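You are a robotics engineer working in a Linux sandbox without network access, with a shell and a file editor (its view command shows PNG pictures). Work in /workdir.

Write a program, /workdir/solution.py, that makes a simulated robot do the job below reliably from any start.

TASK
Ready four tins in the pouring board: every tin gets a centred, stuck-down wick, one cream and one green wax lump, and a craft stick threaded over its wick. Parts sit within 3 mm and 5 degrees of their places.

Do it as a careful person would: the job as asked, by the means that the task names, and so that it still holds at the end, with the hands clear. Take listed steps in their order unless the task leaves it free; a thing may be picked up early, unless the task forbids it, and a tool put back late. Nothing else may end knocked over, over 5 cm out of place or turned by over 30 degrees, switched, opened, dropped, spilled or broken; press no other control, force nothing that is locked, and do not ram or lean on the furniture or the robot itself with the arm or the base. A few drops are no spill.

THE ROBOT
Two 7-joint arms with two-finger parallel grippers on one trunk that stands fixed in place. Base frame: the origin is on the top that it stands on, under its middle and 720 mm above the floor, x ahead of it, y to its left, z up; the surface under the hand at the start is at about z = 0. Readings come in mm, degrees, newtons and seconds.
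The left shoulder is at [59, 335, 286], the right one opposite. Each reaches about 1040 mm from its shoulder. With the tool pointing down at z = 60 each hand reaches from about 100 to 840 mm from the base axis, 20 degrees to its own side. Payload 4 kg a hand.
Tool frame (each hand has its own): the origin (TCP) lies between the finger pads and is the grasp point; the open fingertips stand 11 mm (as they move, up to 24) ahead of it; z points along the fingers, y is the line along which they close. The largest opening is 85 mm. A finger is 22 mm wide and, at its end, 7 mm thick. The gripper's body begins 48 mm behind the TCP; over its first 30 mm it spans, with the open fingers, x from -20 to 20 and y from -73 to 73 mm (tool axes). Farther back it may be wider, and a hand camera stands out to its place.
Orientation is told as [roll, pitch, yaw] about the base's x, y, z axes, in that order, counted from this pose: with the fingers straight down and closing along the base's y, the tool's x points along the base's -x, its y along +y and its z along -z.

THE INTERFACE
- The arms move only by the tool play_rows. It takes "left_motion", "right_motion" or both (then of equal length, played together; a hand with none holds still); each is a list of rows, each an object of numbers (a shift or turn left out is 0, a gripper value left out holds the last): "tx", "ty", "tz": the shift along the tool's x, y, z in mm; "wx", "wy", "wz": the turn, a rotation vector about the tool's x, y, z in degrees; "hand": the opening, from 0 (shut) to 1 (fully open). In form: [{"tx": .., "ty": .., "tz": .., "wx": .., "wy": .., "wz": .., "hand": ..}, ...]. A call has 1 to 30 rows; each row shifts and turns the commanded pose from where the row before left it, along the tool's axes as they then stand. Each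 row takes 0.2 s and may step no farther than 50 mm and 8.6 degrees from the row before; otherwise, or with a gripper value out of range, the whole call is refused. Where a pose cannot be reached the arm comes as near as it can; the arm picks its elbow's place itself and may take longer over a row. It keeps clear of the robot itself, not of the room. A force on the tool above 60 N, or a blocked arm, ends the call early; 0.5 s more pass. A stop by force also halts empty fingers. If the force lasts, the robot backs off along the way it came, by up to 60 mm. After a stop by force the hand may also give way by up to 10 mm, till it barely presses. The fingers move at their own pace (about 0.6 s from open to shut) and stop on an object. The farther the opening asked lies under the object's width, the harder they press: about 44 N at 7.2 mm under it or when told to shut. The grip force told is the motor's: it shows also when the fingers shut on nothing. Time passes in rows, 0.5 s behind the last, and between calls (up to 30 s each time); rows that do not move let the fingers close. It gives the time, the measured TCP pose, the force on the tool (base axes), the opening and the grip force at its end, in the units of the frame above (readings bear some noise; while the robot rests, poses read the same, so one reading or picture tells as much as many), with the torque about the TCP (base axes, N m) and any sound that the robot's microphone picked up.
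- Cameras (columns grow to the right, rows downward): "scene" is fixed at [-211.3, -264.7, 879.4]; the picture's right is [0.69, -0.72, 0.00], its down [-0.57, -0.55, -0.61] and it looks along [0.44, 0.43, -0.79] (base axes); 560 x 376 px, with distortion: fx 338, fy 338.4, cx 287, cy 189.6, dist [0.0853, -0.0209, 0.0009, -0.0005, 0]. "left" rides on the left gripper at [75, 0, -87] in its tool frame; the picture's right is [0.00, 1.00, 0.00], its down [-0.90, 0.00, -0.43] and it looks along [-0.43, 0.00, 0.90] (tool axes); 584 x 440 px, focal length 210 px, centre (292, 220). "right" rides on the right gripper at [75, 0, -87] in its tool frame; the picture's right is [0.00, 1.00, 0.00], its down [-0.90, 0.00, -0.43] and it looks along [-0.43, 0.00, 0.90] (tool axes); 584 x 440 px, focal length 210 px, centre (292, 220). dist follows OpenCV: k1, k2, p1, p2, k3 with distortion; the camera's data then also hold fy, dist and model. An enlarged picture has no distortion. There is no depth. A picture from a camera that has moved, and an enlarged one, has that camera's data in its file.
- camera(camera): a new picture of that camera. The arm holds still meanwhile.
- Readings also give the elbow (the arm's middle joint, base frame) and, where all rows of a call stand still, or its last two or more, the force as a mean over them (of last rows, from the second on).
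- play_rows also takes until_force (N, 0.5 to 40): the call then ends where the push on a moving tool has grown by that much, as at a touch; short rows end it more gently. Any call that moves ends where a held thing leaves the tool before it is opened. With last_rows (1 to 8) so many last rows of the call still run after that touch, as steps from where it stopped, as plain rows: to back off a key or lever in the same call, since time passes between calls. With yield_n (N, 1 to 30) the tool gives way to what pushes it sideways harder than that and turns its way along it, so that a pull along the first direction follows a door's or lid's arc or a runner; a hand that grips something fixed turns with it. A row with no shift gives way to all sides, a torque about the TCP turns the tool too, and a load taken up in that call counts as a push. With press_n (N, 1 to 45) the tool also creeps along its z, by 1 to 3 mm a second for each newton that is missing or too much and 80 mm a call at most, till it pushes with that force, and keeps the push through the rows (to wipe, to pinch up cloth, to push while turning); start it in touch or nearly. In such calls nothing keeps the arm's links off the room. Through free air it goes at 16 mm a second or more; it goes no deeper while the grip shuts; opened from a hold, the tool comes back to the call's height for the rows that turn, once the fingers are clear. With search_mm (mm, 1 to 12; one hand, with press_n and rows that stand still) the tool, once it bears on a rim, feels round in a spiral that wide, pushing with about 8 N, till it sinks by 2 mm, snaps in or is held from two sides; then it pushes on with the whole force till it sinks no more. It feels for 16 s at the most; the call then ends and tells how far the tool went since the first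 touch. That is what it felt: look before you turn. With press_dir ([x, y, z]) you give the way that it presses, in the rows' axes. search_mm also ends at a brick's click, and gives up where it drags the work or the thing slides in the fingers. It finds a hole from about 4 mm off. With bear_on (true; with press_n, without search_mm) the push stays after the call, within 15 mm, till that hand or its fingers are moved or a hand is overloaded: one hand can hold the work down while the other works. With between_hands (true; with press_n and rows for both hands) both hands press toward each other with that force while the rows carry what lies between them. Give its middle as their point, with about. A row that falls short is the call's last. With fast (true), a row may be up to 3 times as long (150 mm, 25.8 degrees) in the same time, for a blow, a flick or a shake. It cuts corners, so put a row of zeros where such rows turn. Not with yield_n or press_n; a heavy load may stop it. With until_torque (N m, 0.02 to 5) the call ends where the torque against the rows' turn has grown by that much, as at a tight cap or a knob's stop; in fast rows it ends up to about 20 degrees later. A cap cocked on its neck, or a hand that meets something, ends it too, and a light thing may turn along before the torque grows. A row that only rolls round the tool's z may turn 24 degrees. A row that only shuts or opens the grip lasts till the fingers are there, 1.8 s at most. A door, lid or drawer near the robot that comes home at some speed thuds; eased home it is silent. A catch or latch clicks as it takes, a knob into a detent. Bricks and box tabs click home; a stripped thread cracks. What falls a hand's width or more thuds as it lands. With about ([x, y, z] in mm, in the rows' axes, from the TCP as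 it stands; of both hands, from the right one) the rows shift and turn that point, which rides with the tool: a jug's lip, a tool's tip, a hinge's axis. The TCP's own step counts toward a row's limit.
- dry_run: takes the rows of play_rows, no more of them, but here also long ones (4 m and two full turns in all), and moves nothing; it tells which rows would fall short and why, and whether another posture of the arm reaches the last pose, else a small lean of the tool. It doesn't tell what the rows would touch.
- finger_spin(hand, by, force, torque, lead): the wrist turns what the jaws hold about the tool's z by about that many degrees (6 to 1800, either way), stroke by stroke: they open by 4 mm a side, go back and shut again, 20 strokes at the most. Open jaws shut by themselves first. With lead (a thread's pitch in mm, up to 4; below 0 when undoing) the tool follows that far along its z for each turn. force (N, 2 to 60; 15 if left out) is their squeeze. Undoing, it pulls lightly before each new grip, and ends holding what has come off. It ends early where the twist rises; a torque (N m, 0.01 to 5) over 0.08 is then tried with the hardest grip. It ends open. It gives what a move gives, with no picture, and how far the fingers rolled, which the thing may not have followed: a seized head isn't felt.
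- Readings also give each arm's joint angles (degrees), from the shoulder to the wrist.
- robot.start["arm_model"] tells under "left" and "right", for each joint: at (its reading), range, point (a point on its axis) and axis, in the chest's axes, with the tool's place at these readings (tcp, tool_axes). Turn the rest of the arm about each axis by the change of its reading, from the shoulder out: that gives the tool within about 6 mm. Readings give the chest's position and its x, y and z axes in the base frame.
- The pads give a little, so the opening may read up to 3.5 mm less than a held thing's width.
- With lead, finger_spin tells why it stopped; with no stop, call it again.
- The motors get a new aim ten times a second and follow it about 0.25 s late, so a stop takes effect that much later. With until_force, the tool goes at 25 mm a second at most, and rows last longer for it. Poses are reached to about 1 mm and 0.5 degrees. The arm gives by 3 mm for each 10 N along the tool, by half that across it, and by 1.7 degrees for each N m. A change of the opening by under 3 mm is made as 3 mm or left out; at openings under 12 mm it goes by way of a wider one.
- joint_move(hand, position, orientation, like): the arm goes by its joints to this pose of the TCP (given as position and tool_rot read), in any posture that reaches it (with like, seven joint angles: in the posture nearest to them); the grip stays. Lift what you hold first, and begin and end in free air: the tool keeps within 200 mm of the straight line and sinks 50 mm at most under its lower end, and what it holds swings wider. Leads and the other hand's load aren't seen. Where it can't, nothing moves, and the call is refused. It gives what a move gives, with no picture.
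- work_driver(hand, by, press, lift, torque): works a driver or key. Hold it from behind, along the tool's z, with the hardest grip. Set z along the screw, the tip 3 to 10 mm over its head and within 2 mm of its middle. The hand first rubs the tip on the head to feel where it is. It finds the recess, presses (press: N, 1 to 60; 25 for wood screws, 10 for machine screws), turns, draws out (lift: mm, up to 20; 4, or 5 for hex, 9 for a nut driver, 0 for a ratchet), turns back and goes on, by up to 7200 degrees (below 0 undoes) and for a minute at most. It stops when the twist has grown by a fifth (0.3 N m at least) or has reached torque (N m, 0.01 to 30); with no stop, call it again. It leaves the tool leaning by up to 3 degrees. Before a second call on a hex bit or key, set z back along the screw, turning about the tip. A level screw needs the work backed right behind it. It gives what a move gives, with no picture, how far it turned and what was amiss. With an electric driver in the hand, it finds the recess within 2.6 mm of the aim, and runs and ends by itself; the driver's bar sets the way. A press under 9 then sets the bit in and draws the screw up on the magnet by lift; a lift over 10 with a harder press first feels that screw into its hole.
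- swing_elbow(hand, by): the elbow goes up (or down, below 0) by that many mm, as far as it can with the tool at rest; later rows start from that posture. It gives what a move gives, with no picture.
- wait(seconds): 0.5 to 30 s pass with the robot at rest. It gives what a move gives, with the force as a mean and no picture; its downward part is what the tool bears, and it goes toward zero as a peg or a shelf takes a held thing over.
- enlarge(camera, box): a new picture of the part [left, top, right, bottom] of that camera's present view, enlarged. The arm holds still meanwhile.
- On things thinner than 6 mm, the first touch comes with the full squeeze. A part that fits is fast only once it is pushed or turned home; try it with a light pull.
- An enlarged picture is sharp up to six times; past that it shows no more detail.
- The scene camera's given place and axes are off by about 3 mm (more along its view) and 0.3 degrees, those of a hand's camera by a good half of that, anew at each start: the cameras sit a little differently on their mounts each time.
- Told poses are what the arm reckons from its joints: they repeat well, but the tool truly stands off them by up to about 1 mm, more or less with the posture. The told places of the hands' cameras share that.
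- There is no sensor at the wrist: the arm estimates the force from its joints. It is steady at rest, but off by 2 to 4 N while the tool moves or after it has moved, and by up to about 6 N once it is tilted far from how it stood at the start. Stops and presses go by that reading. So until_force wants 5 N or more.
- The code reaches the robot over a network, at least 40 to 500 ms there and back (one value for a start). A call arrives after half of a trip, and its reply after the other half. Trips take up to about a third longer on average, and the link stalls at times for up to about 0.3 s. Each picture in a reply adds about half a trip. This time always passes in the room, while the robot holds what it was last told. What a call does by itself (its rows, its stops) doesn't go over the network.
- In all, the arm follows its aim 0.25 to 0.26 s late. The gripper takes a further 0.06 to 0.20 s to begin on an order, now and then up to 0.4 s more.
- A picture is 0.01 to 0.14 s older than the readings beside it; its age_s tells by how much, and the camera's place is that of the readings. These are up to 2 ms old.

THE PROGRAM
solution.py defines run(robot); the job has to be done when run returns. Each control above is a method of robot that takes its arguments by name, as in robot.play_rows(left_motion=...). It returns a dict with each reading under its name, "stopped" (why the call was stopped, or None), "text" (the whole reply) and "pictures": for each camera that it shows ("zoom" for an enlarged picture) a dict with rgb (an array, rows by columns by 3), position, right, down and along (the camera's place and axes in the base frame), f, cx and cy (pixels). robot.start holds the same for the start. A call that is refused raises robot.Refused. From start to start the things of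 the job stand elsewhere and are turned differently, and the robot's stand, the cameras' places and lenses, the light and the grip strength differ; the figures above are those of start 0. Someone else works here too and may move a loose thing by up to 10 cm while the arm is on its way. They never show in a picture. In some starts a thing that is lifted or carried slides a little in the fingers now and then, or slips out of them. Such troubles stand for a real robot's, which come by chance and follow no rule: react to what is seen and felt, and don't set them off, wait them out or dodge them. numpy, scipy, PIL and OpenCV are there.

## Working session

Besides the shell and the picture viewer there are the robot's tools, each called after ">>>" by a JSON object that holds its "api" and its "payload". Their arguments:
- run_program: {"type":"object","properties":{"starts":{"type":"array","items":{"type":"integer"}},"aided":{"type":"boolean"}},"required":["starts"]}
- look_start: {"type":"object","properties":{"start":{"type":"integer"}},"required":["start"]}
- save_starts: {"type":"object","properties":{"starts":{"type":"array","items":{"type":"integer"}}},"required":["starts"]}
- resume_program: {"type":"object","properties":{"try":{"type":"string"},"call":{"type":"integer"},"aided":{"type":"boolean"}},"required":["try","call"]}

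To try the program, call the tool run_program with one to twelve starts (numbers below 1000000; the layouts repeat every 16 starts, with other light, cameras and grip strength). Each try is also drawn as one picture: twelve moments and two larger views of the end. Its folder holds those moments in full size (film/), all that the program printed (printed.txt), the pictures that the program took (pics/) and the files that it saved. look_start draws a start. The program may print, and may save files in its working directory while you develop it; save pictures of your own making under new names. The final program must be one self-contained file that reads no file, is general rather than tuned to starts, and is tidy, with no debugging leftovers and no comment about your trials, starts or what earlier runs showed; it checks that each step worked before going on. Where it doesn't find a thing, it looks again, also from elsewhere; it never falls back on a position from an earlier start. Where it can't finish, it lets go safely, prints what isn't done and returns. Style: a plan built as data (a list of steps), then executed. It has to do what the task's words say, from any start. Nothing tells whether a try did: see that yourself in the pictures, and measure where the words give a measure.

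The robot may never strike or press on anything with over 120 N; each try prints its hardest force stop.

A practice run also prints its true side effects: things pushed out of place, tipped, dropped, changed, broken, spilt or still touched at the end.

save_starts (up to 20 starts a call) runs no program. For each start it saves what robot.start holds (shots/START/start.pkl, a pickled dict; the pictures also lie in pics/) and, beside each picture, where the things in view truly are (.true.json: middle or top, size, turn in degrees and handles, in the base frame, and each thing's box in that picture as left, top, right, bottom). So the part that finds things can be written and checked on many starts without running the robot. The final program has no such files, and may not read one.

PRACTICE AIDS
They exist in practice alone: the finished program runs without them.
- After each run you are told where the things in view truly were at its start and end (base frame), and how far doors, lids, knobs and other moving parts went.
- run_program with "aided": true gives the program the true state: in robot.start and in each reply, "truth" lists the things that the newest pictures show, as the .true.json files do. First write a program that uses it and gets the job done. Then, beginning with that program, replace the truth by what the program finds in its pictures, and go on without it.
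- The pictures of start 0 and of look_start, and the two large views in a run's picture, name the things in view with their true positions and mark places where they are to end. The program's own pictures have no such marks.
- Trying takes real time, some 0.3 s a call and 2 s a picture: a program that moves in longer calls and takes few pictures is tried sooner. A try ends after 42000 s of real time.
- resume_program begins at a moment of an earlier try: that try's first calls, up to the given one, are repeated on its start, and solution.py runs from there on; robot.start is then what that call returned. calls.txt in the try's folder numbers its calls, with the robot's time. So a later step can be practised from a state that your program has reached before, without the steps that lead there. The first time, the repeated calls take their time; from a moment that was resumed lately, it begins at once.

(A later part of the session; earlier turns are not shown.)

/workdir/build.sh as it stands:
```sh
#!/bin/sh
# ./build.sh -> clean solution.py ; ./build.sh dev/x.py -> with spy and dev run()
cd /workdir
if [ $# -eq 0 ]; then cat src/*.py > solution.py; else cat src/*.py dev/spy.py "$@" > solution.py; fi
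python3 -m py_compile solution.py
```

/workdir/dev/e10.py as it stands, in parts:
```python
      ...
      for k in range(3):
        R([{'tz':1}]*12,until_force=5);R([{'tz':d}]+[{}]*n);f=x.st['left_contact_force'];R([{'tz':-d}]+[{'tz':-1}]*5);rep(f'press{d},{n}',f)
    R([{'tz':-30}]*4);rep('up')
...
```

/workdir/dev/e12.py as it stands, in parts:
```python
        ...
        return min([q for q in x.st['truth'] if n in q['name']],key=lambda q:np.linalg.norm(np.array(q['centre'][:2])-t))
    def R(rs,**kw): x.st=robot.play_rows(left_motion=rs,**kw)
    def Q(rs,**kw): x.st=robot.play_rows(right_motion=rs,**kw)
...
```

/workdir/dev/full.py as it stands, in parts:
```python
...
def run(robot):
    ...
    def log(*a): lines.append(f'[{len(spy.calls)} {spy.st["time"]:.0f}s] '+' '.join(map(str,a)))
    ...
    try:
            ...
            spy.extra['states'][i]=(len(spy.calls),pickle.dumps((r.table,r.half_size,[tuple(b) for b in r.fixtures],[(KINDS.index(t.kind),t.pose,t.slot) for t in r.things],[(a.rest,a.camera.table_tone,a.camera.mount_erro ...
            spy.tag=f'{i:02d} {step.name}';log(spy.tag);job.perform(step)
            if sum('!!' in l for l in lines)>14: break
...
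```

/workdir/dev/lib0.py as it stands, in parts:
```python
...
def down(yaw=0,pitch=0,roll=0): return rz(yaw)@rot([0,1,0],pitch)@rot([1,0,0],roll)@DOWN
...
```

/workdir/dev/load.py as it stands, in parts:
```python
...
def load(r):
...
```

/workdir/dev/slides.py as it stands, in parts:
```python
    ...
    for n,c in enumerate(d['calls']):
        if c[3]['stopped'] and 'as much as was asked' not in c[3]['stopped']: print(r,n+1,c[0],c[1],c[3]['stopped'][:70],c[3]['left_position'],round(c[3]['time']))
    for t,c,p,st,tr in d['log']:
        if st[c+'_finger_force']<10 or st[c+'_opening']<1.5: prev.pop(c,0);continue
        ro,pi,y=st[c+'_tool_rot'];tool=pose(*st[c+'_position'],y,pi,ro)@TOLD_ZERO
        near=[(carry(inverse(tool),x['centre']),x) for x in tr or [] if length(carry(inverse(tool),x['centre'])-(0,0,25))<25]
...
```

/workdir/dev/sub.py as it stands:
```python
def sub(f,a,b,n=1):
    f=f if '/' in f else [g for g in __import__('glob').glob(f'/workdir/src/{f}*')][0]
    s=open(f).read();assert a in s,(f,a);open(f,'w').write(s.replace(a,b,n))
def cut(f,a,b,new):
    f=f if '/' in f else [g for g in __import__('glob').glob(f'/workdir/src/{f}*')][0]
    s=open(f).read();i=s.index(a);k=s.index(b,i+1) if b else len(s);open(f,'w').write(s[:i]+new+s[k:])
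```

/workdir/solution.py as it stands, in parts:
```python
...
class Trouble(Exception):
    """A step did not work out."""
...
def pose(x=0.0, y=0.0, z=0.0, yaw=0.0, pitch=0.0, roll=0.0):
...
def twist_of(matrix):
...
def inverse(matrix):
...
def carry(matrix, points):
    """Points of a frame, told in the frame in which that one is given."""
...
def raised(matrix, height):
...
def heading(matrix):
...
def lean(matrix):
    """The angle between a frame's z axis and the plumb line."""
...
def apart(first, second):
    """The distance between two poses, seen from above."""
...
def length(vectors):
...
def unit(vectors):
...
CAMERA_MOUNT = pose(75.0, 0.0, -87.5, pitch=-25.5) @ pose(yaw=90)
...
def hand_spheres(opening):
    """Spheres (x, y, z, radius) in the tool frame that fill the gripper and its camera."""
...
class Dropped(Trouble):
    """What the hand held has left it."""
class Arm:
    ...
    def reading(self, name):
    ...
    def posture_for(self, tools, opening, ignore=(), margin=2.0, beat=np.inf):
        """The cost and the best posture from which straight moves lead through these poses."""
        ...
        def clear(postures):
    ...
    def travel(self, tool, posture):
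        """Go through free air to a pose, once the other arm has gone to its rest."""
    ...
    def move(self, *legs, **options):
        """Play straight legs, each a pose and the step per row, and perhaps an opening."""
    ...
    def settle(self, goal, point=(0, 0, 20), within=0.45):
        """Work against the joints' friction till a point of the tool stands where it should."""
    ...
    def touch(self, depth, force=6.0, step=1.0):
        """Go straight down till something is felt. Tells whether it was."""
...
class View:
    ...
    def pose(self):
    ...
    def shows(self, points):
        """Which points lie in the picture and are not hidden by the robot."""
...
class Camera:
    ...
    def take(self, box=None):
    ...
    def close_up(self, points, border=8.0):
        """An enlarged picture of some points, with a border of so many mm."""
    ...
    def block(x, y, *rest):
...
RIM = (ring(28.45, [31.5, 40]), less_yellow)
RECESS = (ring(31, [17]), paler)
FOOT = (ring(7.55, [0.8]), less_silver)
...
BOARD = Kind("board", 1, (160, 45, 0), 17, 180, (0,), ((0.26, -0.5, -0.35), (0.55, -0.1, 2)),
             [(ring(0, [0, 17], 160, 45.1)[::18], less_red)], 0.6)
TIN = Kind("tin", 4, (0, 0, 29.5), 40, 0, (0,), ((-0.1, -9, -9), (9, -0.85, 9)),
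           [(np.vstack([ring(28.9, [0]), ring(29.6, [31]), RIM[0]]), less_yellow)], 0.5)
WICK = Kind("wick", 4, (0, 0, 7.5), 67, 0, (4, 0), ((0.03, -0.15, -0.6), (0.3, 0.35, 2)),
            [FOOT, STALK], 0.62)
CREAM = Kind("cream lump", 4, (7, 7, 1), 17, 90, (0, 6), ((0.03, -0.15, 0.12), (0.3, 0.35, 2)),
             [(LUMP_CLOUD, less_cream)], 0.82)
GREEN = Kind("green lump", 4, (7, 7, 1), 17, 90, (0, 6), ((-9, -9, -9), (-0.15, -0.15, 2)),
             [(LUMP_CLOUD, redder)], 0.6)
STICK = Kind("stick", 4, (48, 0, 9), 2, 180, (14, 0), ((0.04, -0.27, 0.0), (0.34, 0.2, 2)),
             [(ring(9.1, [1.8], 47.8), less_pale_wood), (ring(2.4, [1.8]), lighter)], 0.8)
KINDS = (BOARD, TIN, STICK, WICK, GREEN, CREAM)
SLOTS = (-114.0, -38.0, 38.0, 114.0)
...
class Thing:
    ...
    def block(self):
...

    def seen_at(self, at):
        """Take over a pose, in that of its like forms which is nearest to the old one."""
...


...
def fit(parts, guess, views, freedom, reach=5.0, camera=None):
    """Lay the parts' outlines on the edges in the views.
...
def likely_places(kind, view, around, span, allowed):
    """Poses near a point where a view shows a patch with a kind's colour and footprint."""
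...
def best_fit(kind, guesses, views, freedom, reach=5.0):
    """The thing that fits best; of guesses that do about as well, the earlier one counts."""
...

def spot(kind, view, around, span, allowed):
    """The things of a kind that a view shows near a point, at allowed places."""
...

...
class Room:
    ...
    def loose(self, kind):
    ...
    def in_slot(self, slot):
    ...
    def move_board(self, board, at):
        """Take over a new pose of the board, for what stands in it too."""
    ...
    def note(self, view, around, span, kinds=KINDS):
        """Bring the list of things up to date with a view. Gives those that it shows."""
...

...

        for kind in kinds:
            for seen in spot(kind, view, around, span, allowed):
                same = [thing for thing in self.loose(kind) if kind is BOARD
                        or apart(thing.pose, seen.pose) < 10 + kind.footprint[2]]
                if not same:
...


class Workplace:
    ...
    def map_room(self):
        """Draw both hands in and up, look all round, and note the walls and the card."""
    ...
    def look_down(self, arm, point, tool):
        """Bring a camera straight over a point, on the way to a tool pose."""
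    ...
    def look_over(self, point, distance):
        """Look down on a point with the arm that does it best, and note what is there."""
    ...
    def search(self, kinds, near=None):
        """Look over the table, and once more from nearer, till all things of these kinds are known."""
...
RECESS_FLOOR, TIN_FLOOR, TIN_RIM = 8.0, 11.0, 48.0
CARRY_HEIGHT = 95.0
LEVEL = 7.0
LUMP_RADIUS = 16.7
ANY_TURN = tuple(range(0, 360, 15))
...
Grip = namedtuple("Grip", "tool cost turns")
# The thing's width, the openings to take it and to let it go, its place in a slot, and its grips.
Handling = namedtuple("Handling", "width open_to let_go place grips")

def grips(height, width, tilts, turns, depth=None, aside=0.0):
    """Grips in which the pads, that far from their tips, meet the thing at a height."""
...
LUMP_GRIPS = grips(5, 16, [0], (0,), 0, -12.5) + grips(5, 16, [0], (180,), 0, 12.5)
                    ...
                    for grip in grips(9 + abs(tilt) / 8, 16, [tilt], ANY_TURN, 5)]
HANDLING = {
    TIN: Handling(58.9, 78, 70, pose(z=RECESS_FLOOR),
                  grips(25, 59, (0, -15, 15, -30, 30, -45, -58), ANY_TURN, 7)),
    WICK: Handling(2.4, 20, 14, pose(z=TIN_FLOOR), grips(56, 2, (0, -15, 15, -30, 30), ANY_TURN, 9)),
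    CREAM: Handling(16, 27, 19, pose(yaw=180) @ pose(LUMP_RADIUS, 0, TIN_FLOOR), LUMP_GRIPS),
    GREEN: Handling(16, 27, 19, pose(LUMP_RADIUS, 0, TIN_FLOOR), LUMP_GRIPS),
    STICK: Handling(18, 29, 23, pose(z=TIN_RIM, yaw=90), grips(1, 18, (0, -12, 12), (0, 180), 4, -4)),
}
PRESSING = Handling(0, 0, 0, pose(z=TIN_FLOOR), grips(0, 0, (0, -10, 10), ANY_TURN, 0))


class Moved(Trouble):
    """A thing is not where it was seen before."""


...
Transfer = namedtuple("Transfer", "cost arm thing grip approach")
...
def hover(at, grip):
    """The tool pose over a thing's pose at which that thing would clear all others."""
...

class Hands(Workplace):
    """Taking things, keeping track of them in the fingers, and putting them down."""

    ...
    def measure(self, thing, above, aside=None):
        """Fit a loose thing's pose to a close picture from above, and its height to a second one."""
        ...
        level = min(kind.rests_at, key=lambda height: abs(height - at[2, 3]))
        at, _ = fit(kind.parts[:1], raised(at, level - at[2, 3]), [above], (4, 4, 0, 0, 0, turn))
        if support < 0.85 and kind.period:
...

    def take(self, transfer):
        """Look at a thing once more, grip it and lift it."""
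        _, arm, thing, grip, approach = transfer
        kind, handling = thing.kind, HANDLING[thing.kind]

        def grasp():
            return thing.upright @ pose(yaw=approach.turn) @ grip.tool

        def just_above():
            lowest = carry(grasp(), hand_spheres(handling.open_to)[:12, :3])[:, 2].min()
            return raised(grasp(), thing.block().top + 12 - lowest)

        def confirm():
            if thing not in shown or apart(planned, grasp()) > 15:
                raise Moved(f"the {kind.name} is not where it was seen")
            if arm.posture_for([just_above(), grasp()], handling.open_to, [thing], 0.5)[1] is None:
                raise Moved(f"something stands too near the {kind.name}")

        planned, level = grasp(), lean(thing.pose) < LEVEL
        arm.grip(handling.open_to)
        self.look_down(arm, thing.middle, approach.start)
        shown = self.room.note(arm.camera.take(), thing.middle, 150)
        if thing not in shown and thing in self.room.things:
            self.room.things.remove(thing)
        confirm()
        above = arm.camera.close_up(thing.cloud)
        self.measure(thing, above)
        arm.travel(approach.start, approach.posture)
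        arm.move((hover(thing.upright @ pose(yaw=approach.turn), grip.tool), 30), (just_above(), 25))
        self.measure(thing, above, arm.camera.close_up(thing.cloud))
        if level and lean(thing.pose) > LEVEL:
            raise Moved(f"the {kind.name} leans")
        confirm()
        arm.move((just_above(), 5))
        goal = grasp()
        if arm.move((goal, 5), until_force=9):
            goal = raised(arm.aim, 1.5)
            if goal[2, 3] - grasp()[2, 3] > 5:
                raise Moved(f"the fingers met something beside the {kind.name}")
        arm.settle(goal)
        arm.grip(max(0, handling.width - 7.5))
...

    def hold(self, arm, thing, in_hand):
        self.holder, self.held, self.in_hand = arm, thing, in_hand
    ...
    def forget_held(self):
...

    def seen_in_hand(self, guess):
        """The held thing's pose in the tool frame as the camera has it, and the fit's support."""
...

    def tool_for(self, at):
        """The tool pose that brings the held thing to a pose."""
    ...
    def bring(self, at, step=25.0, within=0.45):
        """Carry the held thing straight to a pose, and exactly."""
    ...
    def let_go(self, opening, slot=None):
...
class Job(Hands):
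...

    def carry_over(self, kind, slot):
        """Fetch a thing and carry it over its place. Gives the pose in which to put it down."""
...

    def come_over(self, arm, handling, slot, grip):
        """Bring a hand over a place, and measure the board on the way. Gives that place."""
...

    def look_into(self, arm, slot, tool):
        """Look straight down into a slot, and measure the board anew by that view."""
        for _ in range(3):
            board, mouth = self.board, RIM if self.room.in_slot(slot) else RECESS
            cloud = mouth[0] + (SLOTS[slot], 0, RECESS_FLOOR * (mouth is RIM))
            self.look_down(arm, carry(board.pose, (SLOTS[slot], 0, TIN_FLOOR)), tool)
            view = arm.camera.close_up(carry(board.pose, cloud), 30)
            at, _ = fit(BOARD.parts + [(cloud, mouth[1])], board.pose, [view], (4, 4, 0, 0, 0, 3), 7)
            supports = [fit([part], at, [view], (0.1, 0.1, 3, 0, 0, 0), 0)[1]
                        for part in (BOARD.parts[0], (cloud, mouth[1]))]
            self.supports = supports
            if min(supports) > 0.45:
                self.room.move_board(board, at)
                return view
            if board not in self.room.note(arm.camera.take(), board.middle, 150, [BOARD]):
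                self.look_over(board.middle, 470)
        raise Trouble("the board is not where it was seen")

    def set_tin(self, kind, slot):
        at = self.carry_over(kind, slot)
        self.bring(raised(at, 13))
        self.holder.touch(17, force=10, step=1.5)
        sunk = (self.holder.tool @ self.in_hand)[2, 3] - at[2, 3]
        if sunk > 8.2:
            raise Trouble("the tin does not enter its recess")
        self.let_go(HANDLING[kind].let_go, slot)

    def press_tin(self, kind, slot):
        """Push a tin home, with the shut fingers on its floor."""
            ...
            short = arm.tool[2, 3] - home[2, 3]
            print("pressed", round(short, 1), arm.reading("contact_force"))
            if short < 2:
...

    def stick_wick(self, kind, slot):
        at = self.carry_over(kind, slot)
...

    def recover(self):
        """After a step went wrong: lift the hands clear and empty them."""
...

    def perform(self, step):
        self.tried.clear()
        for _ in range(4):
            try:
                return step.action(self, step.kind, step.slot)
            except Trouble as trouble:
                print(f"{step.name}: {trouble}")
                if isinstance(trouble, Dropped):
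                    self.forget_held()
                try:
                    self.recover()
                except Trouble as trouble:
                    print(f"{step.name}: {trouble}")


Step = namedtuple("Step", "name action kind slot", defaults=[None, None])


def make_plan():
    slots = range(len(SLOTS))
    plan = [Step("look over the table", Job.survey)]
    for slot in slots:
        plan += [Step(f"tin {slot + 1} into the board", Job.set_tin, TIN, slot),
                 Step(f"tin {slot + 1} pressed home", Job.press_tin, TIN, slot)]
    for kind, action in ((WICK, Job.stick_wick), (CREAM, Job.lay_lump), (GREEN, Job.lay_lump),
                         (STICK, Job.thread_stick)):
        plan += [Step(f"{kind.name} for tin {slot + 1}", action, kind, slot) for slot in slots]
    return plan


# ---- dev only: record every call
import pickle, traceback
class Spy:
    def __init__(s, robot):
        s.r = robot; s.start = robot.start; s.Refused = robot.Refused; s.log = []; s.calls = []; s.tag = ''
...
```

```bash
cd /workdir && cat dev/spy.py dev/inhand.py dev/show.py; ls runs | tail -20
```

```text
# ---- dev only: record every call
import pickle, traceback
class Spy:
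    def __init__(s, robot):
        s.r = robot; s.start = robot.start; s.Refused = robot.Refused; s.log = []; s.calls = []; s.tag = ''
        s.st = {k: v for k, v in robot.start.items() if k != 'pictures'}; s.truth = robot.start.get('truth'); s.extra = {}
    def __getattr__(s, name):
        def call(**kw):
            rep = getattr(s.r, name)(**kw)
            s.truth = rep.get('truth', s.truth)
            if name in ('camera', 'enlarge'):
                s.log.append((s.tag, kw['camera'], list(rep['pictures'].values())[0], dict(s.st, call=len(s.calls) + 1), rep.get('truth')))
            else:
                s.st = {k: v for k, v in rep.items() if k != 'pictures'}
            s.calls.append((s.tag, name, kw, {k: v for k, v in rep.items() if k != 'pictures'}))
            return rep
        return call
    def save(s):
        for l in s.log: l[2]['rgb'] = cv2.imencode('.png', l[2]['rgb'])[1]
        pickle.dump(dict(log=s.log, calls=s.calls, extra=s.extra), open('spy.pkl', 'wb'))
exec(open('/workdir/dev/load.py').read())
NAMES={'pouring board':BOARD,'small gold tin':TIN,'sticky-footed wick':WICK,'soy wax lump':CREAM,'green wax lump':GREEN,'drilled craft stick':STICK}
MARK={TIN:[MOUTH],WICK:[FOOT],CREAM:CREAM.parts,GREEN:GREEN.parts,STICK:STICK.parts}
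ims=[]
for r in sys.argv[2:]:
    d=load(r);ref=None
    for i,(t,c,p,st,tr) in enumerate(d['log']):
        if st[c+'_finger_force']<10 or st[c+'_opening']<1.5: ref=None;continue
        v=views(d,[i])[0];u=v.pixels(carry(v.tool,(0,0,30)))
        if not 40<u[1]<400 or v.focal<300: continue
        near=[x for x in tr or [] if length(carry(inverse(v.tool),x['centre'])-(0,0,25))<25]
        if not near: continue
        x=near[0];k=NAMES[x['name']];tool=v.told@inverse(CAMERA_MOUNT);T=carry(inverse(v.tool),x['centre'])
        if k.name.split()[0] not in sys.argv[1]: continue
        if ref is None:
            g=pose(*np.array(x['centre'])-(0,0,k.height/2),heading(v.tool));T0=T
            a,s=fit(MARK[k],g,[v],(3,3,4,0,2,2*bool(k.period)),5,0);ref=inverse(tool)@a;s0=s
        else:
            a,s=fit(MARK[k],tool@ref,[v],(3,.5,4,0,2,0),8,0);now=inverse(tool)@a;m=(0,0,k.height/2)
            print(r[-2:],st['call'],k.name[:5],(carry(now,m)-carry(ref,m)).round(1),twist_of(inverse(ref)@now)[4].round(1),'true',(T-T0).round(1),x['tilt'],round(s0,2),round(s,2))
        ims.append(cv2.resize(overlay(v,[Thing(Kind('a',0,0,0,0,0,0,MARK[k],0),a,s)]),None,fx=.5,fy=.5,interpolation=cv2.INTER_AREA))
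save(ims[:24],W=1800)
# python3 dev/show.py scale run:call,call ...   (picture taken at or just before that call)
exec(open('/workdir/dev/load.py').read())
ims=[];sc=float(sys.argv[1])
for a in sys.argv[2:]:
    r,cs=a.split(':');d=pickle.load(open(glob.glob(f'/workdir/runs/{r.replace("_","_start")}/spy.pkl')[0],'rb'))
    for c in map(int,cs.split(',')):
        i=max(i for i,l in enumerate(d['log']) if l[3]['call']<=c);l=d['log'][i]
        im=cv2.resize(cv2.imdecode(l[2]['rgb'],1),None,fx=sc,fy=sc,interpolation=cv2.INTER_AREA)
        cv2.putText(im,f'{r} c{l[3]["call"]} i{i}',(4,14),0,.5,(255,0,0),1);ims.append(im)
save(ims,W=1800)
016_start4
017_start4
018_start4
019_start0
019_start1
019_start13
019_start2
019_start5
019_start6
023_start44
023_start53
024_start68
025_start64
025_start65
025_start67
025_start68
026_start64
026_start65
026_start67
026_start68
```

View /workdir/start0/pics/000_scene.png

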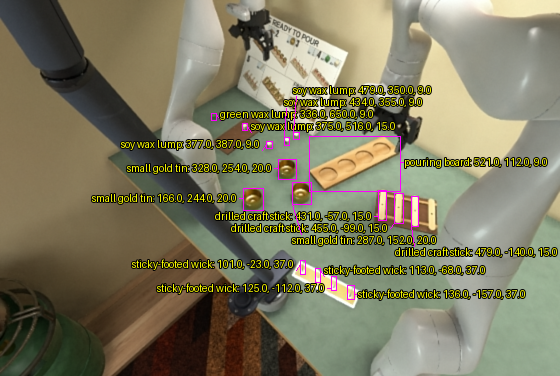

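```bash
cd /workdir && python3 dev/inhand.py "tin wick cream green stick" 026_start68 | head -40
```

```text
68 73 tin [-0.2  0.4  2. ] -1.0 true [-1.4 -0.8 -0.3] 0 0.98 0.94
68 105 tin [ 0.3  0.  -5.7] 1.7 true [-0.3 -0.  -6. ] 1 1.0 0.92
68 136 tin [-0.5  0.1 -0. ] -0.3 true [-1.  -0.1  0.2] 0 0.94 0.95
68 245 tin [-2.5  0.5  2. ] 1.3 true [-0.2  0.4 -0.1] 0 0.99 0.94
68 314 wick [ 2.1 -0.  -0.6] 2.8 true [-0.1  0.3  0.2] 0 0.95 0.94
68 342 wick [1.4 0.1 1. ] 2.9 true [ 0.3 -0.9  0.1] 0 0.95 0.95
68 419 wick [ 1.5 -0.  -2.2] 0.7 true [ 0.5 -0.4  0.1] 0 0.95 0.94
68 449 cream [ 0.8 -0.1  1.4] 0.0 true [-0.2 -0.2  3.2] 2 1.0 1.0
68 477 cream [ 0.1  0.  -0.1] 1.0 true [-0.6 -0.3  0.7] 0 1.0 0.95
68 545 cream [ 2.7  0.2 -3.9] -0.2 true [ 0.3 -0.5  0. ] 0 1.0 0.88
68 571 green [ 1.5 -0.  -2.5] 2.4 true [ 0.  -0.   0.5] 0 1.0 1.0
68 601 green [ 0.5  0.2 -0.9] -1.3 true [ 0.2 -0.8  1. ] 0 1.0 1.0
68 634 green [1.1 0.1 2.3] 2.5 true [-0.5  0.9  5.1] 2 1.0 1.0
68 660 green [ 1.4 -0.  -1.9] 5.0 true [-0.6 -0.6  0.2] 0 0.99 1.0
```

View /workdir/pics/m.png

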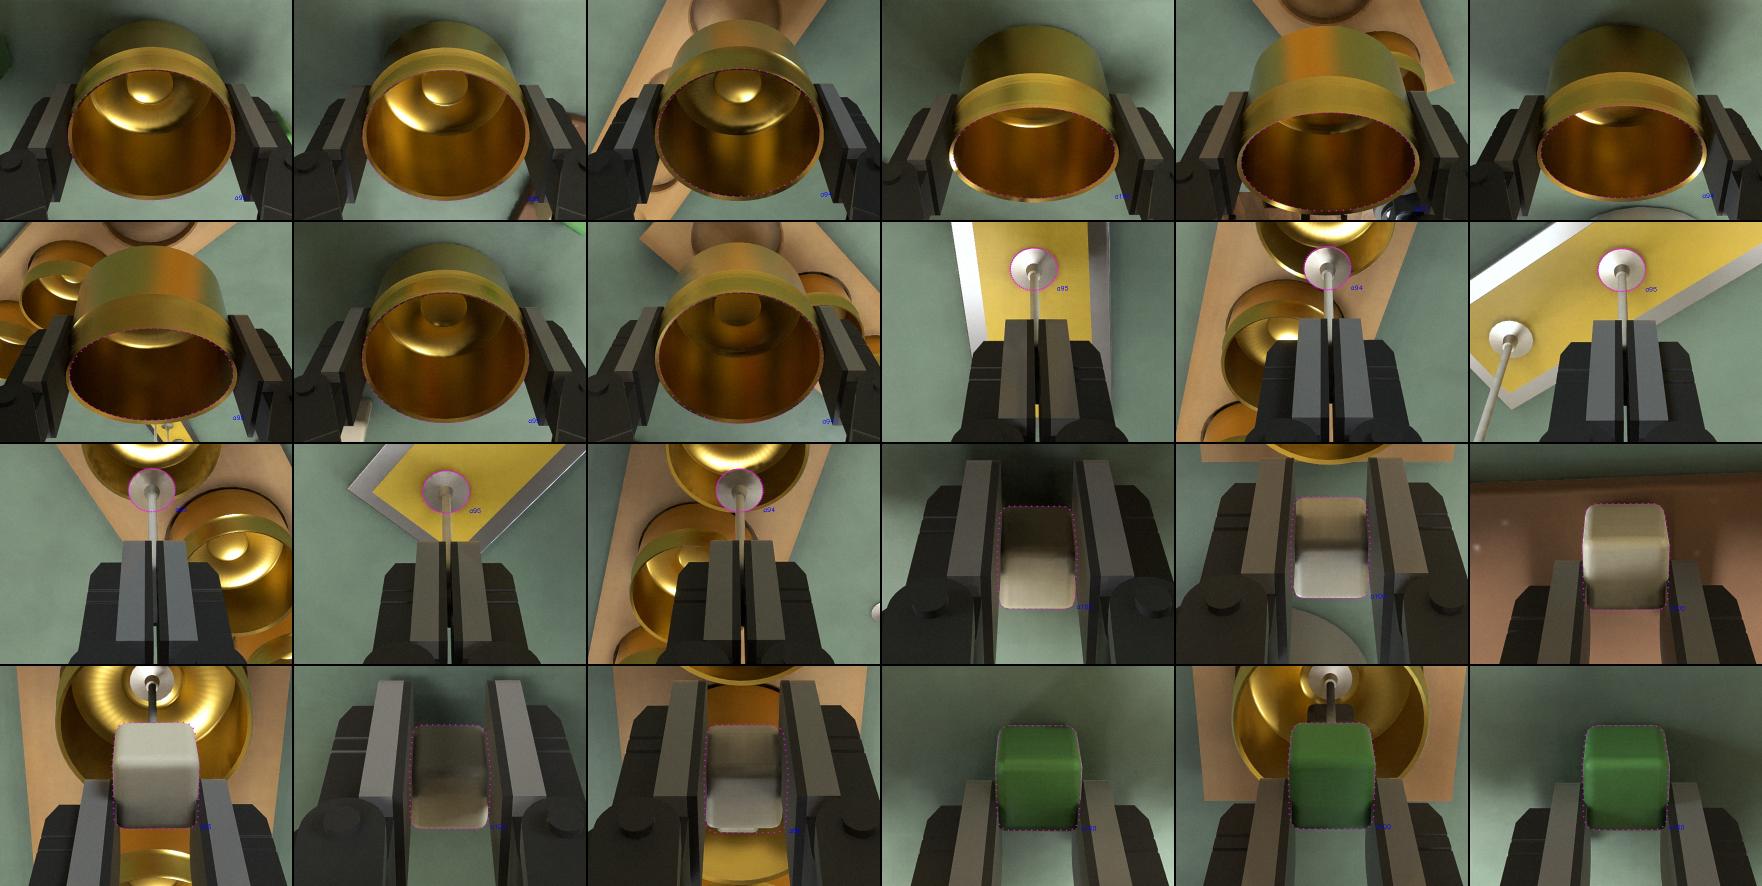

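```bash
cd /workdir && grep -h -E "inspected|!!|^\[[0-9]+ [0-9]+s\] [0-9][0-9] " runs/026_start68/log.txt | cut -c1-110 | head -70; grep -h inspected runs/026_start6[457]/log.txt | awk '{print $NF}' | tr '\n' ' '
```

```text
[0 0s] 00 look over the table
[32 82s] 01 tin 1 into the board
[54 131s] !! tin 1 into the board: it slipped out of the fingers
[77 168s] 02 tin 1 pressed home
[85 184s] 03 tin 2 into the board
[109 228s] 04 tin 2 pressed home
[117 244s] 05 tin 3 into the board
[142 296s] 06 tin 3 pressed home
[161 330s] !! tin 3 pressed home: the board is not where it was seen
[182 370s] !! tin 3 pressed home: the board is not where it was seen
[203 410s] !! tin 3 pressed home: the board is not where it was seen
[224 450s] !! tin 3 pressed home: the board is not where it was seen
[226 456s] 07 tin 4 into the board
[250 500s] 08 tin 4 pressed home
[260 508s] !! tin 4 pressed home: the board is not where it was seen
[272 519s] !! tin 4 pressed home: the board is not where it was seen
[284 530s] !! tin 4 pressed home: the board is not where it was seen
[296 541s] !! tin 4 pressed home: the board is not where it was seen
[298 545s] 09 wick for tin 1
[325 589s]   inspected [-0.2 -0.7  0.   0.   0.   0. ] 1.0
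[325 589s] 10 wick for tin 2
[349 631s]   inspected [-0.4 -0.7  0.   0.   0.   0. ] 1.0
[349 631s] 11 wick for tin 3
[382 691s] !! wick for tin 3: the board is not where it was seen
[391 715s] !! wick for tin 3: the wick is not where it was seen
[396 724s] !! wick for tin 3: the wick is not where it was seen
[401 735s] !! wick for tin 3: the wick is not where it was seen
[403 739s] 12 wick for tin 4
[431 783s]   inspected [-0.3  0.1  0.   0.   0.   0. ] 1.0
[431 783s] 13 cream lump for tin 1
[459 830s]   inspected [0.5 0.7 0.  0.  0.  0.7] 0.57
[459 830s] 14 cream lump for tin 2
[489 883s]   inspected [-0.  -0.5  0.   0.   0.  -0.7] 0.78
[489 883s] 15 cream lump for tin 3
[528 937s]   inspected [-0.2 -1.   0.   0.   0.  -1.1] 0.77
[528 937s] 16 cream lump for tin 4
[554 1006s]   inspected [-0.4 -0.4  0.   0.   0.   0.1] 0.74
[554 1006s] 17 green lump for tin 1
[578 1043s] !! green lump for tin 1: the lump does not pass into the tin
[609 1096s] !! green lump for tin 1: the lump does not pass into the tin
[637 1150s] !! green lump for tin 1: the lump does not pass into the tin
[668 1198s] !! green lump for tin 1: the lump does not pass into the tin
1.0 1.0 
```

```bash
cd /workdir && cat > dev/calls.py <<'E'
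# python3 dev/calls.py 026_68 from to
import pickle,sys,numpy as np
d=pickle.load(open(f'/workdir/runs/{sys.argv[1].replace("_","_start")}/spy.pkl','rb'))
for n in range(int(sys.argv[2]),min(int(sys.argv[3]),len(d['calls']))+1):
    tag,name,kw,r=d['calls'][n-1]
    h=kw.get('hand') or kw.get('camera') or ('left' if 'left_motion' in kw else 'right')
    if name in('camera','enlarge'): print(n,name,h);continue
    rows=kw.get(h+'_motion',[])
    print(n,name[:5],h[0],len(rows),kw.get('until_force',''),f'{r["time"]:.0f}s',r[h+'_position'],np.round(r[h+'_tool_rot']),'F',np.round(r[h+'_contact_force']),'o',r[h+'_opening'],(r['stopped'] or '')[:70],r.get('sound',''))
E
python3 dev/calls.py 026_68 570 580;python3 dev/calls.py 026_68 608 609;python3 dev/calls.py 026_68 636 637
```

```text
570 joint l 0  1033s [170.2, 64.5, 124.2] [  -0.   -0. -150.] F [-0.  0. -1.] o 16.1  
571 enlarge left
572 play_ l 1  1034s [167.0, 62.5, 109.7] [  -0.   -0. -150.] F [ 1. -0.  0.] o 16.1  
573 play_ l 2  1036s [167.6, 61.9, 81.4] [  -0.   -0. -150.] F [1. 0. 0.] o 16.1  
574 play_ l 1  1037s [166.5, 62.6, 81.8] [  -0.   -0. -150.] F [ 1. -1. -1.] o 16.1  
575 play_ l 1  1038s [168.3, 62.7, 81.7] [  -0.   -0. -150.] F [-0.  0. -2.] o 16.1  
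576 play_ l 1  1039s [166.6, 62.4, 81.5] [  -0.   -0. -150.] F [-0. -1. -2.] o 16.1  
577 play_ l 1  1040s [167.2, 62.6, 81.6] [  -0.   -0. -150.] F [ 1. -1. -2.] o 16.1  
578 play_ l 8 7 1043s [167.6, 62.3, 51.5] [  -0.   -0. -150.] F [ 1.  1. -1.] o 16.1 stopped in row 8 (left hand): the force on the tool changed by as much 
579 play_ l 6  1045s [167.4, 62.6, 135.2] [  -0.   -0. -150.] F [ 1.  1. -1.] o 16.1  
580 joint l 0  1047s [238.7, -34.8, 123.4] [  -0.    0. -165.] F [ 1.  0. -3.] o 16.1  
608 play_ l 2  1094s [167.2, 62.3, 82.4] [  -0.   -0. -150.] F [-0.  1. -1.] o 16.1  
609 play_ l 8 7 1096s [167.3, 61.9, 50.9] [  -0.   -0. -150.] F [-0.  1.  0.] o 16.1 stopped in row 8 (left hand): the force on the tool changed by as much 
636 play_ l 2  1147s [166.1, 61.9, 84.0] [  -0.    0. -150.] F [ 1. -0. -0.] o 16.1  
637 play_ l 8 7 1150s [165.9, 62.4, 51.9] [  -0.    0. -150.] F [ 1. -1.  0.] o 16.1 stopped in row 8 (left hand): the force on the tool changed by as much 
```

```bash
cd /workdir && cat > /tmp/p.py <<'E'
exec(open('dev/sub.py').read())
# known things as candidates
cut('50','def spot(','', '''def spot(kind, view, around, span, allowed, known):
    """The things of a kind that a view shows near a point, at allowed or at known places."""
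    trials = []
    for at in likely_places(kind, view, around, span, allowed):
        towards_eye = (view.pose - at)[:3, 3] / (view.pose - at)[2, 3]
        trials.append([pose(*towards_eye * (level - at[2, 3])) @ at @ pose(yaw=turn)
                       for level in kind.rests_at for turn in (0, 30, 60)[:1 + 2 * (kind.period == 90)]])
    trials += [[thing.pose] for thing in known if length((thing.middle - around)[:2]) < span]
    found = []
    for guesses in trials:
        if not any(thing.is_near(guesses[0]) for thing in found):
            thing = best_fit(kind, guesses, [view], (8, 8, 0.3, 0, 0, 20 if kind.period else 0),
                             4 + kind.footprint[2] / 4 + kind.footprint[0] / 25)
            if thing.support > kind.proof and view.shows(thing.cloud).mean() > 0.7:
                found.append(thing)
    return found
''')
sub('50','''    def seen_at(self, at):''','''    def is_near(self, at):
        return apart(self.pose, at) < 10 + self.kind.footprint[2]

    def seen_at(self, at):''')
sub('60','''            for seen in spot(kind, view, around, span, allowed):
                same = [thing for thing in self.loose(kind) if kind is BOARD
                        or apart(thing.pose, seen.pose) < 10 + kind.footprint[2]]''','''            for seen in spot(kind, view, around, span, allowed, self.loose(kind)):
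                same = [thing for thing in self.loose(kind) if kind is BOARD or thing.is_near(seen.pose)]''')
# handling
sub('70','''# The thing's width, the openings to take it and to let it go, its place in a slot, and its grips.
Handling = namedtuple("Handling", "width open_to let_go place grips")''','''# The thing's width, the openings to take it and to let it go, its place in a slot, its grips,
# and the parts by which it is watched in the hand.
Handling = namedtuple("Handling", "width open_to let_go place grips marks")''')
cut('70','HANDLING = {','\n\nclass Moved','''HANDLING = {
    TIN: Handling(58.9, 78, 70, pose(z=RECESS_FLOOR),
                  grips(25, 59, (0, -15, 15, -30, 30, -45, -58), ANY_TURN, 7), [MOUTH]),
    WICK: Handling(2.4, 20, 14, pose(z=TIN_FLOOR),
                   grips(56, 2, (0, -15, 15, -30, 30), ANY_TURN, 9), [FOOT]),
    CREAM: Handling(16, 27, 19, pose(-LUMP_RADIUS, 0, TIN_FLOOR, 180), LUMP_GRIPS, CREAM.parts),
    GREEN: Handling(16, 27, 19, pose(LUMP_RADIUS, 0, TIN_FLOOR), LUMP_GRIPS, GREEN.parts),
    STICK: Handling(18, 29, 23, pose(z=TIN_RIM, yaw=90),
                    grips(1, 18, (0, -12, 12), (0, 180), 4, -4), STICK.parts),
}
PRESSING = Handling(0, 0, 0, pose(z=TIN_FLOOR), grips(0, 0, (0, -10, 10), ANY_TURN, 0), [])
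''')
sub('70','''        at, _ = fit(kind.parts[:1], raised(at, level - at[2, 3]), [above], (4, 4, 0, 0, 0, turn))''','''        at, _ = fit_level(kind.parts[:1], raised(at, level - at[2, 3]), above, turn)''')
cut('70','    def take(self, transfer):','    def hold(self','''    def take(self, transfer):
        """Look at a thing once more, from above and from close by, and pick it up."""
        _, arm, thing, grip, approach = transfer
        kind, opening = thing.kind, HANDLING[thing.kind].open_to
        planned, level = thing.pose, lean(thing.pose) < LEVEL

        def confirm():
            if thing not in shown or apart(planned, thing.pose) > 15:
                raise Moved(f"the {kind.name} is not where it was seen")
            if arm.posture_for(way_down(transfer, opening), opening, [thing], 0.5)[1] is None:
                raise Moved(f"something stands too near the {kind.name}")

        arm.grip(opening)
        self.look_down(arm, thing.middle, approach.start)
        shown = self.room.note(arm.camera.take(), thing.middle, 150)
        if thing not in shown and thing in self.room.things:
            self.room.things.remove(thing)
        confirm()
        above = arm.camera.close_up(thing.cloud)
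        self.measure(thing, above)
        arm.travel(approach.start, approach.posture)
        arm.move(*[(tool, 25) for tool in way_down(transfer, opening)[:2]])
        self.measure(thing, above, arm.camera.close_up(thing.cloud))
        if level and lean(thing.pose) > LEVEL:
            raise Moved(f"the {kind.name} leans")
        confirm()
        self.pick_up(transfer)

    def pick_up(self, transfer):
        """Come down on a thing whose pose is known, grip it and lift it."""
        _, arm, thing, _, approach = transfer
        kind, handling = thing.kind, HANDLING[thing.kind]
        _, just_above, goal = way_down(transfer, arm.opening)
        arm.move((just_above, 15))
        if arm.move((goal, 5), until_force=9):
            if arm.aim[2, 3] - goal[2, 3] > 3.5:
                raise Moved(f"the fingers met something beside the {kind.name}")
            goal = raised(arm.aim, 1.5)
        arm.settle(goal)
        arm.grip(max(0, handling.width - 7.5))
        in_hand = inverse(arm.tool) @ thing.pose @ pose(yaw=approach.turn)
        if not 0.8 * handling.width < arm.opening < 1.4 * handling.width + 1:
            raise Moved(f"the fingers missed the {kind.name}")
        self.room.things.remove(thing)
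        in_hand[1, 3] = 0
        self.hold(arm, thing, in_hand)
        self.as_seen, _ = self.seen_in_hand(in_hand, (3, 3, 3, 0, 1, 1))
        arm.move((raised(arm.aim, 5), 1.3), (raised(arm.aim, CARRY_HEIGHT - thing.pose[2, 3]), 25))

''')
sub('70','''class Hands(Workplace):''','''def way_down(transfer, opening):
    """The tool poses high over a thing, with the fingertips just above it, and round it."""
    at, grip = transfer.thing.upright @ pose(yaw=transfer.approach.turn), transfer.grip.tool
    lowest = carry(at @ grip, hand_spheres(opening)[:12, :3])[:, 2].min()
    return [hover(at, grip), raised(at @ grip, transfer.thing.block().top + 12 - lowest), at @ grip]


class Hands(Workplace):''')
cut('70','    def seen_in_hand(','    def tool_for','''    def seen_in_hand(self, guess, freedom):
        """The held thing's pose in the tool frame as the camera has it, and the fit's support."""
        arm, kind = self.holder, self.held.kind
        view = arm.camera.close_up(Thing(kind, arm.tool @ guess).cloud)
        tool = view.told @ inverse(CAMERA_MOUNT)
        marks = [(carry(guess, cloud), change) for cloud, change in HANDLING[kind].marks]
        moved, support = fit(marks, tool, [view], freedom, 7)
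        return inverse(tool) @ moved @ guess, support

    def check_hold(self):
        """See whether the held thing has slid along the fingers, and allow for that."""
        arm, thing = self.holder, self.held
        if arm.opening < 0.8 * HANDLING[thing.kind].width:
            raise Dropped("it slipped out of the fingers")
        now, thing.support = self.seen_in_hand(self.as_seen, (0, 0.5, 5, 0, 0, 0))
        self.slide = (now - self.as_seen)[:3, 3]  #dev
        if abs(now - self.as_seen)[2, 3] > 1:
            self.hold(arm, thing, now @ inverse(self.as_seen) @ self.in_hand)
            self.as_seen = now

''')
cut('70','    def carry_over(','    def come_over','''    def take_back(self, thing):
        """Pick a thing up again that is not quite in its place. Gives the grip."""
        handling = HANDLING[thing.kind]
        cost, arm, grip = self.options(handling, thing.slot)[0]
        approach = self.way_in(arm, handling, thing.slot, grip)
        arm.grip(handling.let_go)
        arm.travel(approach.start, approach.posture)
        self.pick_up(Transfer(cost, arm, thing, grip, approach))
        return grip

''')
cut('70','    def look_into(','    def press_tin','''    def look_into(self, arm, slot, tool):
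        """Look straight down into a slot, and measure the board anew by that view."""
        mouth, level = (RIM, RECESS_FLOOR) if self.room.in_slot(slot) else (RECESS, 0)
        board, seat = self.board, pose(SLOTS[slot], 0, level)
        for _ in range(3):
            self.look_down(arm, carry(board.pose, (SLOTS[slot], 0, TIN_FLOOR)), tool)
            view = arm.camera.close_up(carry(board.pose @ seat, mouth[0]), 30)
            by_edges, edge_support = fit(BOARD.parts, board.pose, [view], (4, 4, 3, 0, 0, 3), 7)
            guess = raised(by_edges, -by_edges[2, 3]) @ seat
            at, support = fit_level([mouth], guess, view, reach=10)
            self.supports = (edge_support, support)  #dev
            if min(edge_support, support) > 0.5 and abs(inverse(guess) @ at)[1, 3] < 4:
                self.room.move_board(board, at @ inverse(seat))
                return view
            if board not in self.room.note(arm.camera.take(), board.middle, 150, [BOARD]):
                self.look_over(board.middle, 470)
        raise Trouble("the board is not where it was seen")

    def set_tin(self, at, slot):
        self.bring(raised(at, 15))
        self.holder.touch(19, force=10, step=1.5)
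        if (self.holder.tool @ self.in_hand - at)[2, 3] > 8.2:
            raise Trouble("the tin does not enter its recess")

''')
sub('70','''            print("pressed", round(short, 1), arm.reading("contact_force"))''','''            print("pressed", round(short, 1), arm.reading("contact_force"))  #dev''')
sub('70','def press_tin(self, kind, slot):','def press_tin(self, slot):')
cut('70','    def stick_wick(','    def recover','''    def stick_wick(self, at, slot):
        """Set a wick's foot on the floor and keep it pressed there while the glue takes."""
        self.bring(raised(at, 5))
        if not self.holder.touch(13):
            raise Trouble("the wick's foot does not meet the floor")
        self.holder.move(*[(raised(self.holder.aim, -5), 5)] * 16)

    def lay_lump(self, at, slot):
        """Pass the tin's mouth nearer to its middle, then go outwards and down."""
        outward = unit((at - self.place_of(PRESSING, slot))[:3, 3])
        entry = pose(*-3.7 * outward) @ at
        self.holder.move((self.tool_for(raised(entry, 70)), 25))
        self.bring(raised(entry, 42), within=0.8)
        if self.holder.move((self.tool_for(raised(entry, 26)), 5), (self.tool_for(raised(at, 16)), 4),
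                            (self.tool_for(raised(at, 6)), 5), until_force=7):
            raise Trouble("the lump does not pass into the tin")
        self.bring(raised(at, 5))
        self.holder.touch(5.5)

    def thread_stick(self, at, slot):
        """Lower a stick with its hole over the wick till it lies on the rim."""
        at[:2, 3] = self.placed(WICK, slot).pose[:2, 3]
        self.bring(raised(at, 34), within=0.35)
        self.holder.move((self.tool_for(raised(at, 27)), 1), (self.tool_for(raised(at, 0.5)), 3),
                         until_force=6)
        if (self.holder.tool @ self.in_hand - at)[2, 3] > 6:
            raise Trouble("the wick does not pass through the hole")

    def placed(self, kind, slot):
        return next((thing for thing in self.room.in_slot(slot) if thing.kind is kind), None)

    def inspect(self, arm, thing):
        """Look at a thing in its slot. Tells whether it sits well within the tolerance."""
        kind = thing.kind
        view = self.look_into(arm, thing.slot, arm.aim)
        if kind is TIN:
            return True
        place = self.place_of(HANDLING[kind], thing.slot)
        thing.pose, thing.support = fit_level(HANDLING[kind].marks, place, view, 5 * bool(kind.period))
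        print("inspected", twist_of(inverse(place) @ thing.pose), round(thing.support, 2))  #dev
        if thing.support < 0.35:
            self.room.things.remove(thing)
            raise Trouble(f"the {kind.name} is not seen in its place")
        return apart(place, thing.pose) < 2.2 and abs(heading(inverse(place) @ thing.pose)) < 4

    def furnish(self, slot, kind, put):
        """Bring a thing into its place in a slot, unless it sits there already."""
        handling, thing = HANDLING[kind], self.placed(kind, slot)
        if thing and self.inspect(self.options(handling, slot)[0][1], thing):
            return
        grip = self.take_back(thing) if thing else self.fetch(kind, slot)
        arm = self.holder
        at = self.come_over(arm, handling, slot, grip)
        self.check_hold()
        put(self, at, slot)
        if not self.inspect(arm, self.let_go(handling.let_go, slot)):
            raise Trouble(f"the {kind.name} is off its place")

    def survey(self):
        self.map_room()
        self.search(KINDS)

''')
cut('70','    def perform(','','''    def perform(self, step):
        """Try a step till it works, or has failed too often. Tells whether it worked."""
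        self.tried.clear()
        for _ in range(TRIES):
            try:
                step.action(self, *step.arguments)
                return True
            except Trouble as trouble:
                print(f"{step.name}: {trouble}")
                if isinstance(trouble, Dropped):
                    self.forget_held()
                try:
                    self.recover()
                except Trouble as trouble:
                    print(f"{step.name}: {trouble}")
        return False


Step = namedtuple("Step", "name needs action arguments")


def make_plan():
    slots = list(enumerate(f"tin {number}" for number in range(1, len(SLOTS) + 1)))
    plan = [Step("survey", [], Job.survey, ())]
    for slot, tin in slots:
        plan += [Step(f"{tin} set in", ["survey"], Job.furnish, (slot, TIN, Job.set_tin)),
                 Step(f"{tin} pressed home", [f"{tin} set in"], Job.press_tin, (slot,))]
    for kind, put in ((WICK, Job.stick_wick), (CREAM, Job.lay_lump), (GREEN, Job.lay_lump)):
        plan += [Step(f"{kind.name} in {tin}", [f"{tin} pressed home"], Job.furnish, (slot, kind, put))
                 for slot, tin in slots]
    plan += [Step(f"stick on {tin}", [f"wick in {tin}"], Job.furnish, (slot, STICK, Job.thread_stick))
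             for slot, tin in slots]
    return plan
''')
sub('70','LEVEL = 7.0','LEVEL = 7.0\nTRIES = 6')
sub('/workdir/build.sh','cat src/*.py > solution.py','cat src/*.py | grep -v "#dev$" > solution.py')
sub('/workdir/dev/full.py',"job.perform(step)","\n            if failed&set(step.needs) or not job.perform(step): failed.add(step.name);log('FAILED',step.name)")
sub('/workdir/dev/full.py',"first=0\n","first=0;failed=set()\n")
E
python3 /tmp/p.py && ./build.sh dev/full.py && python3 -m pyflakes solution.py 2>/dev/null | head
```

```text
(no output)
```

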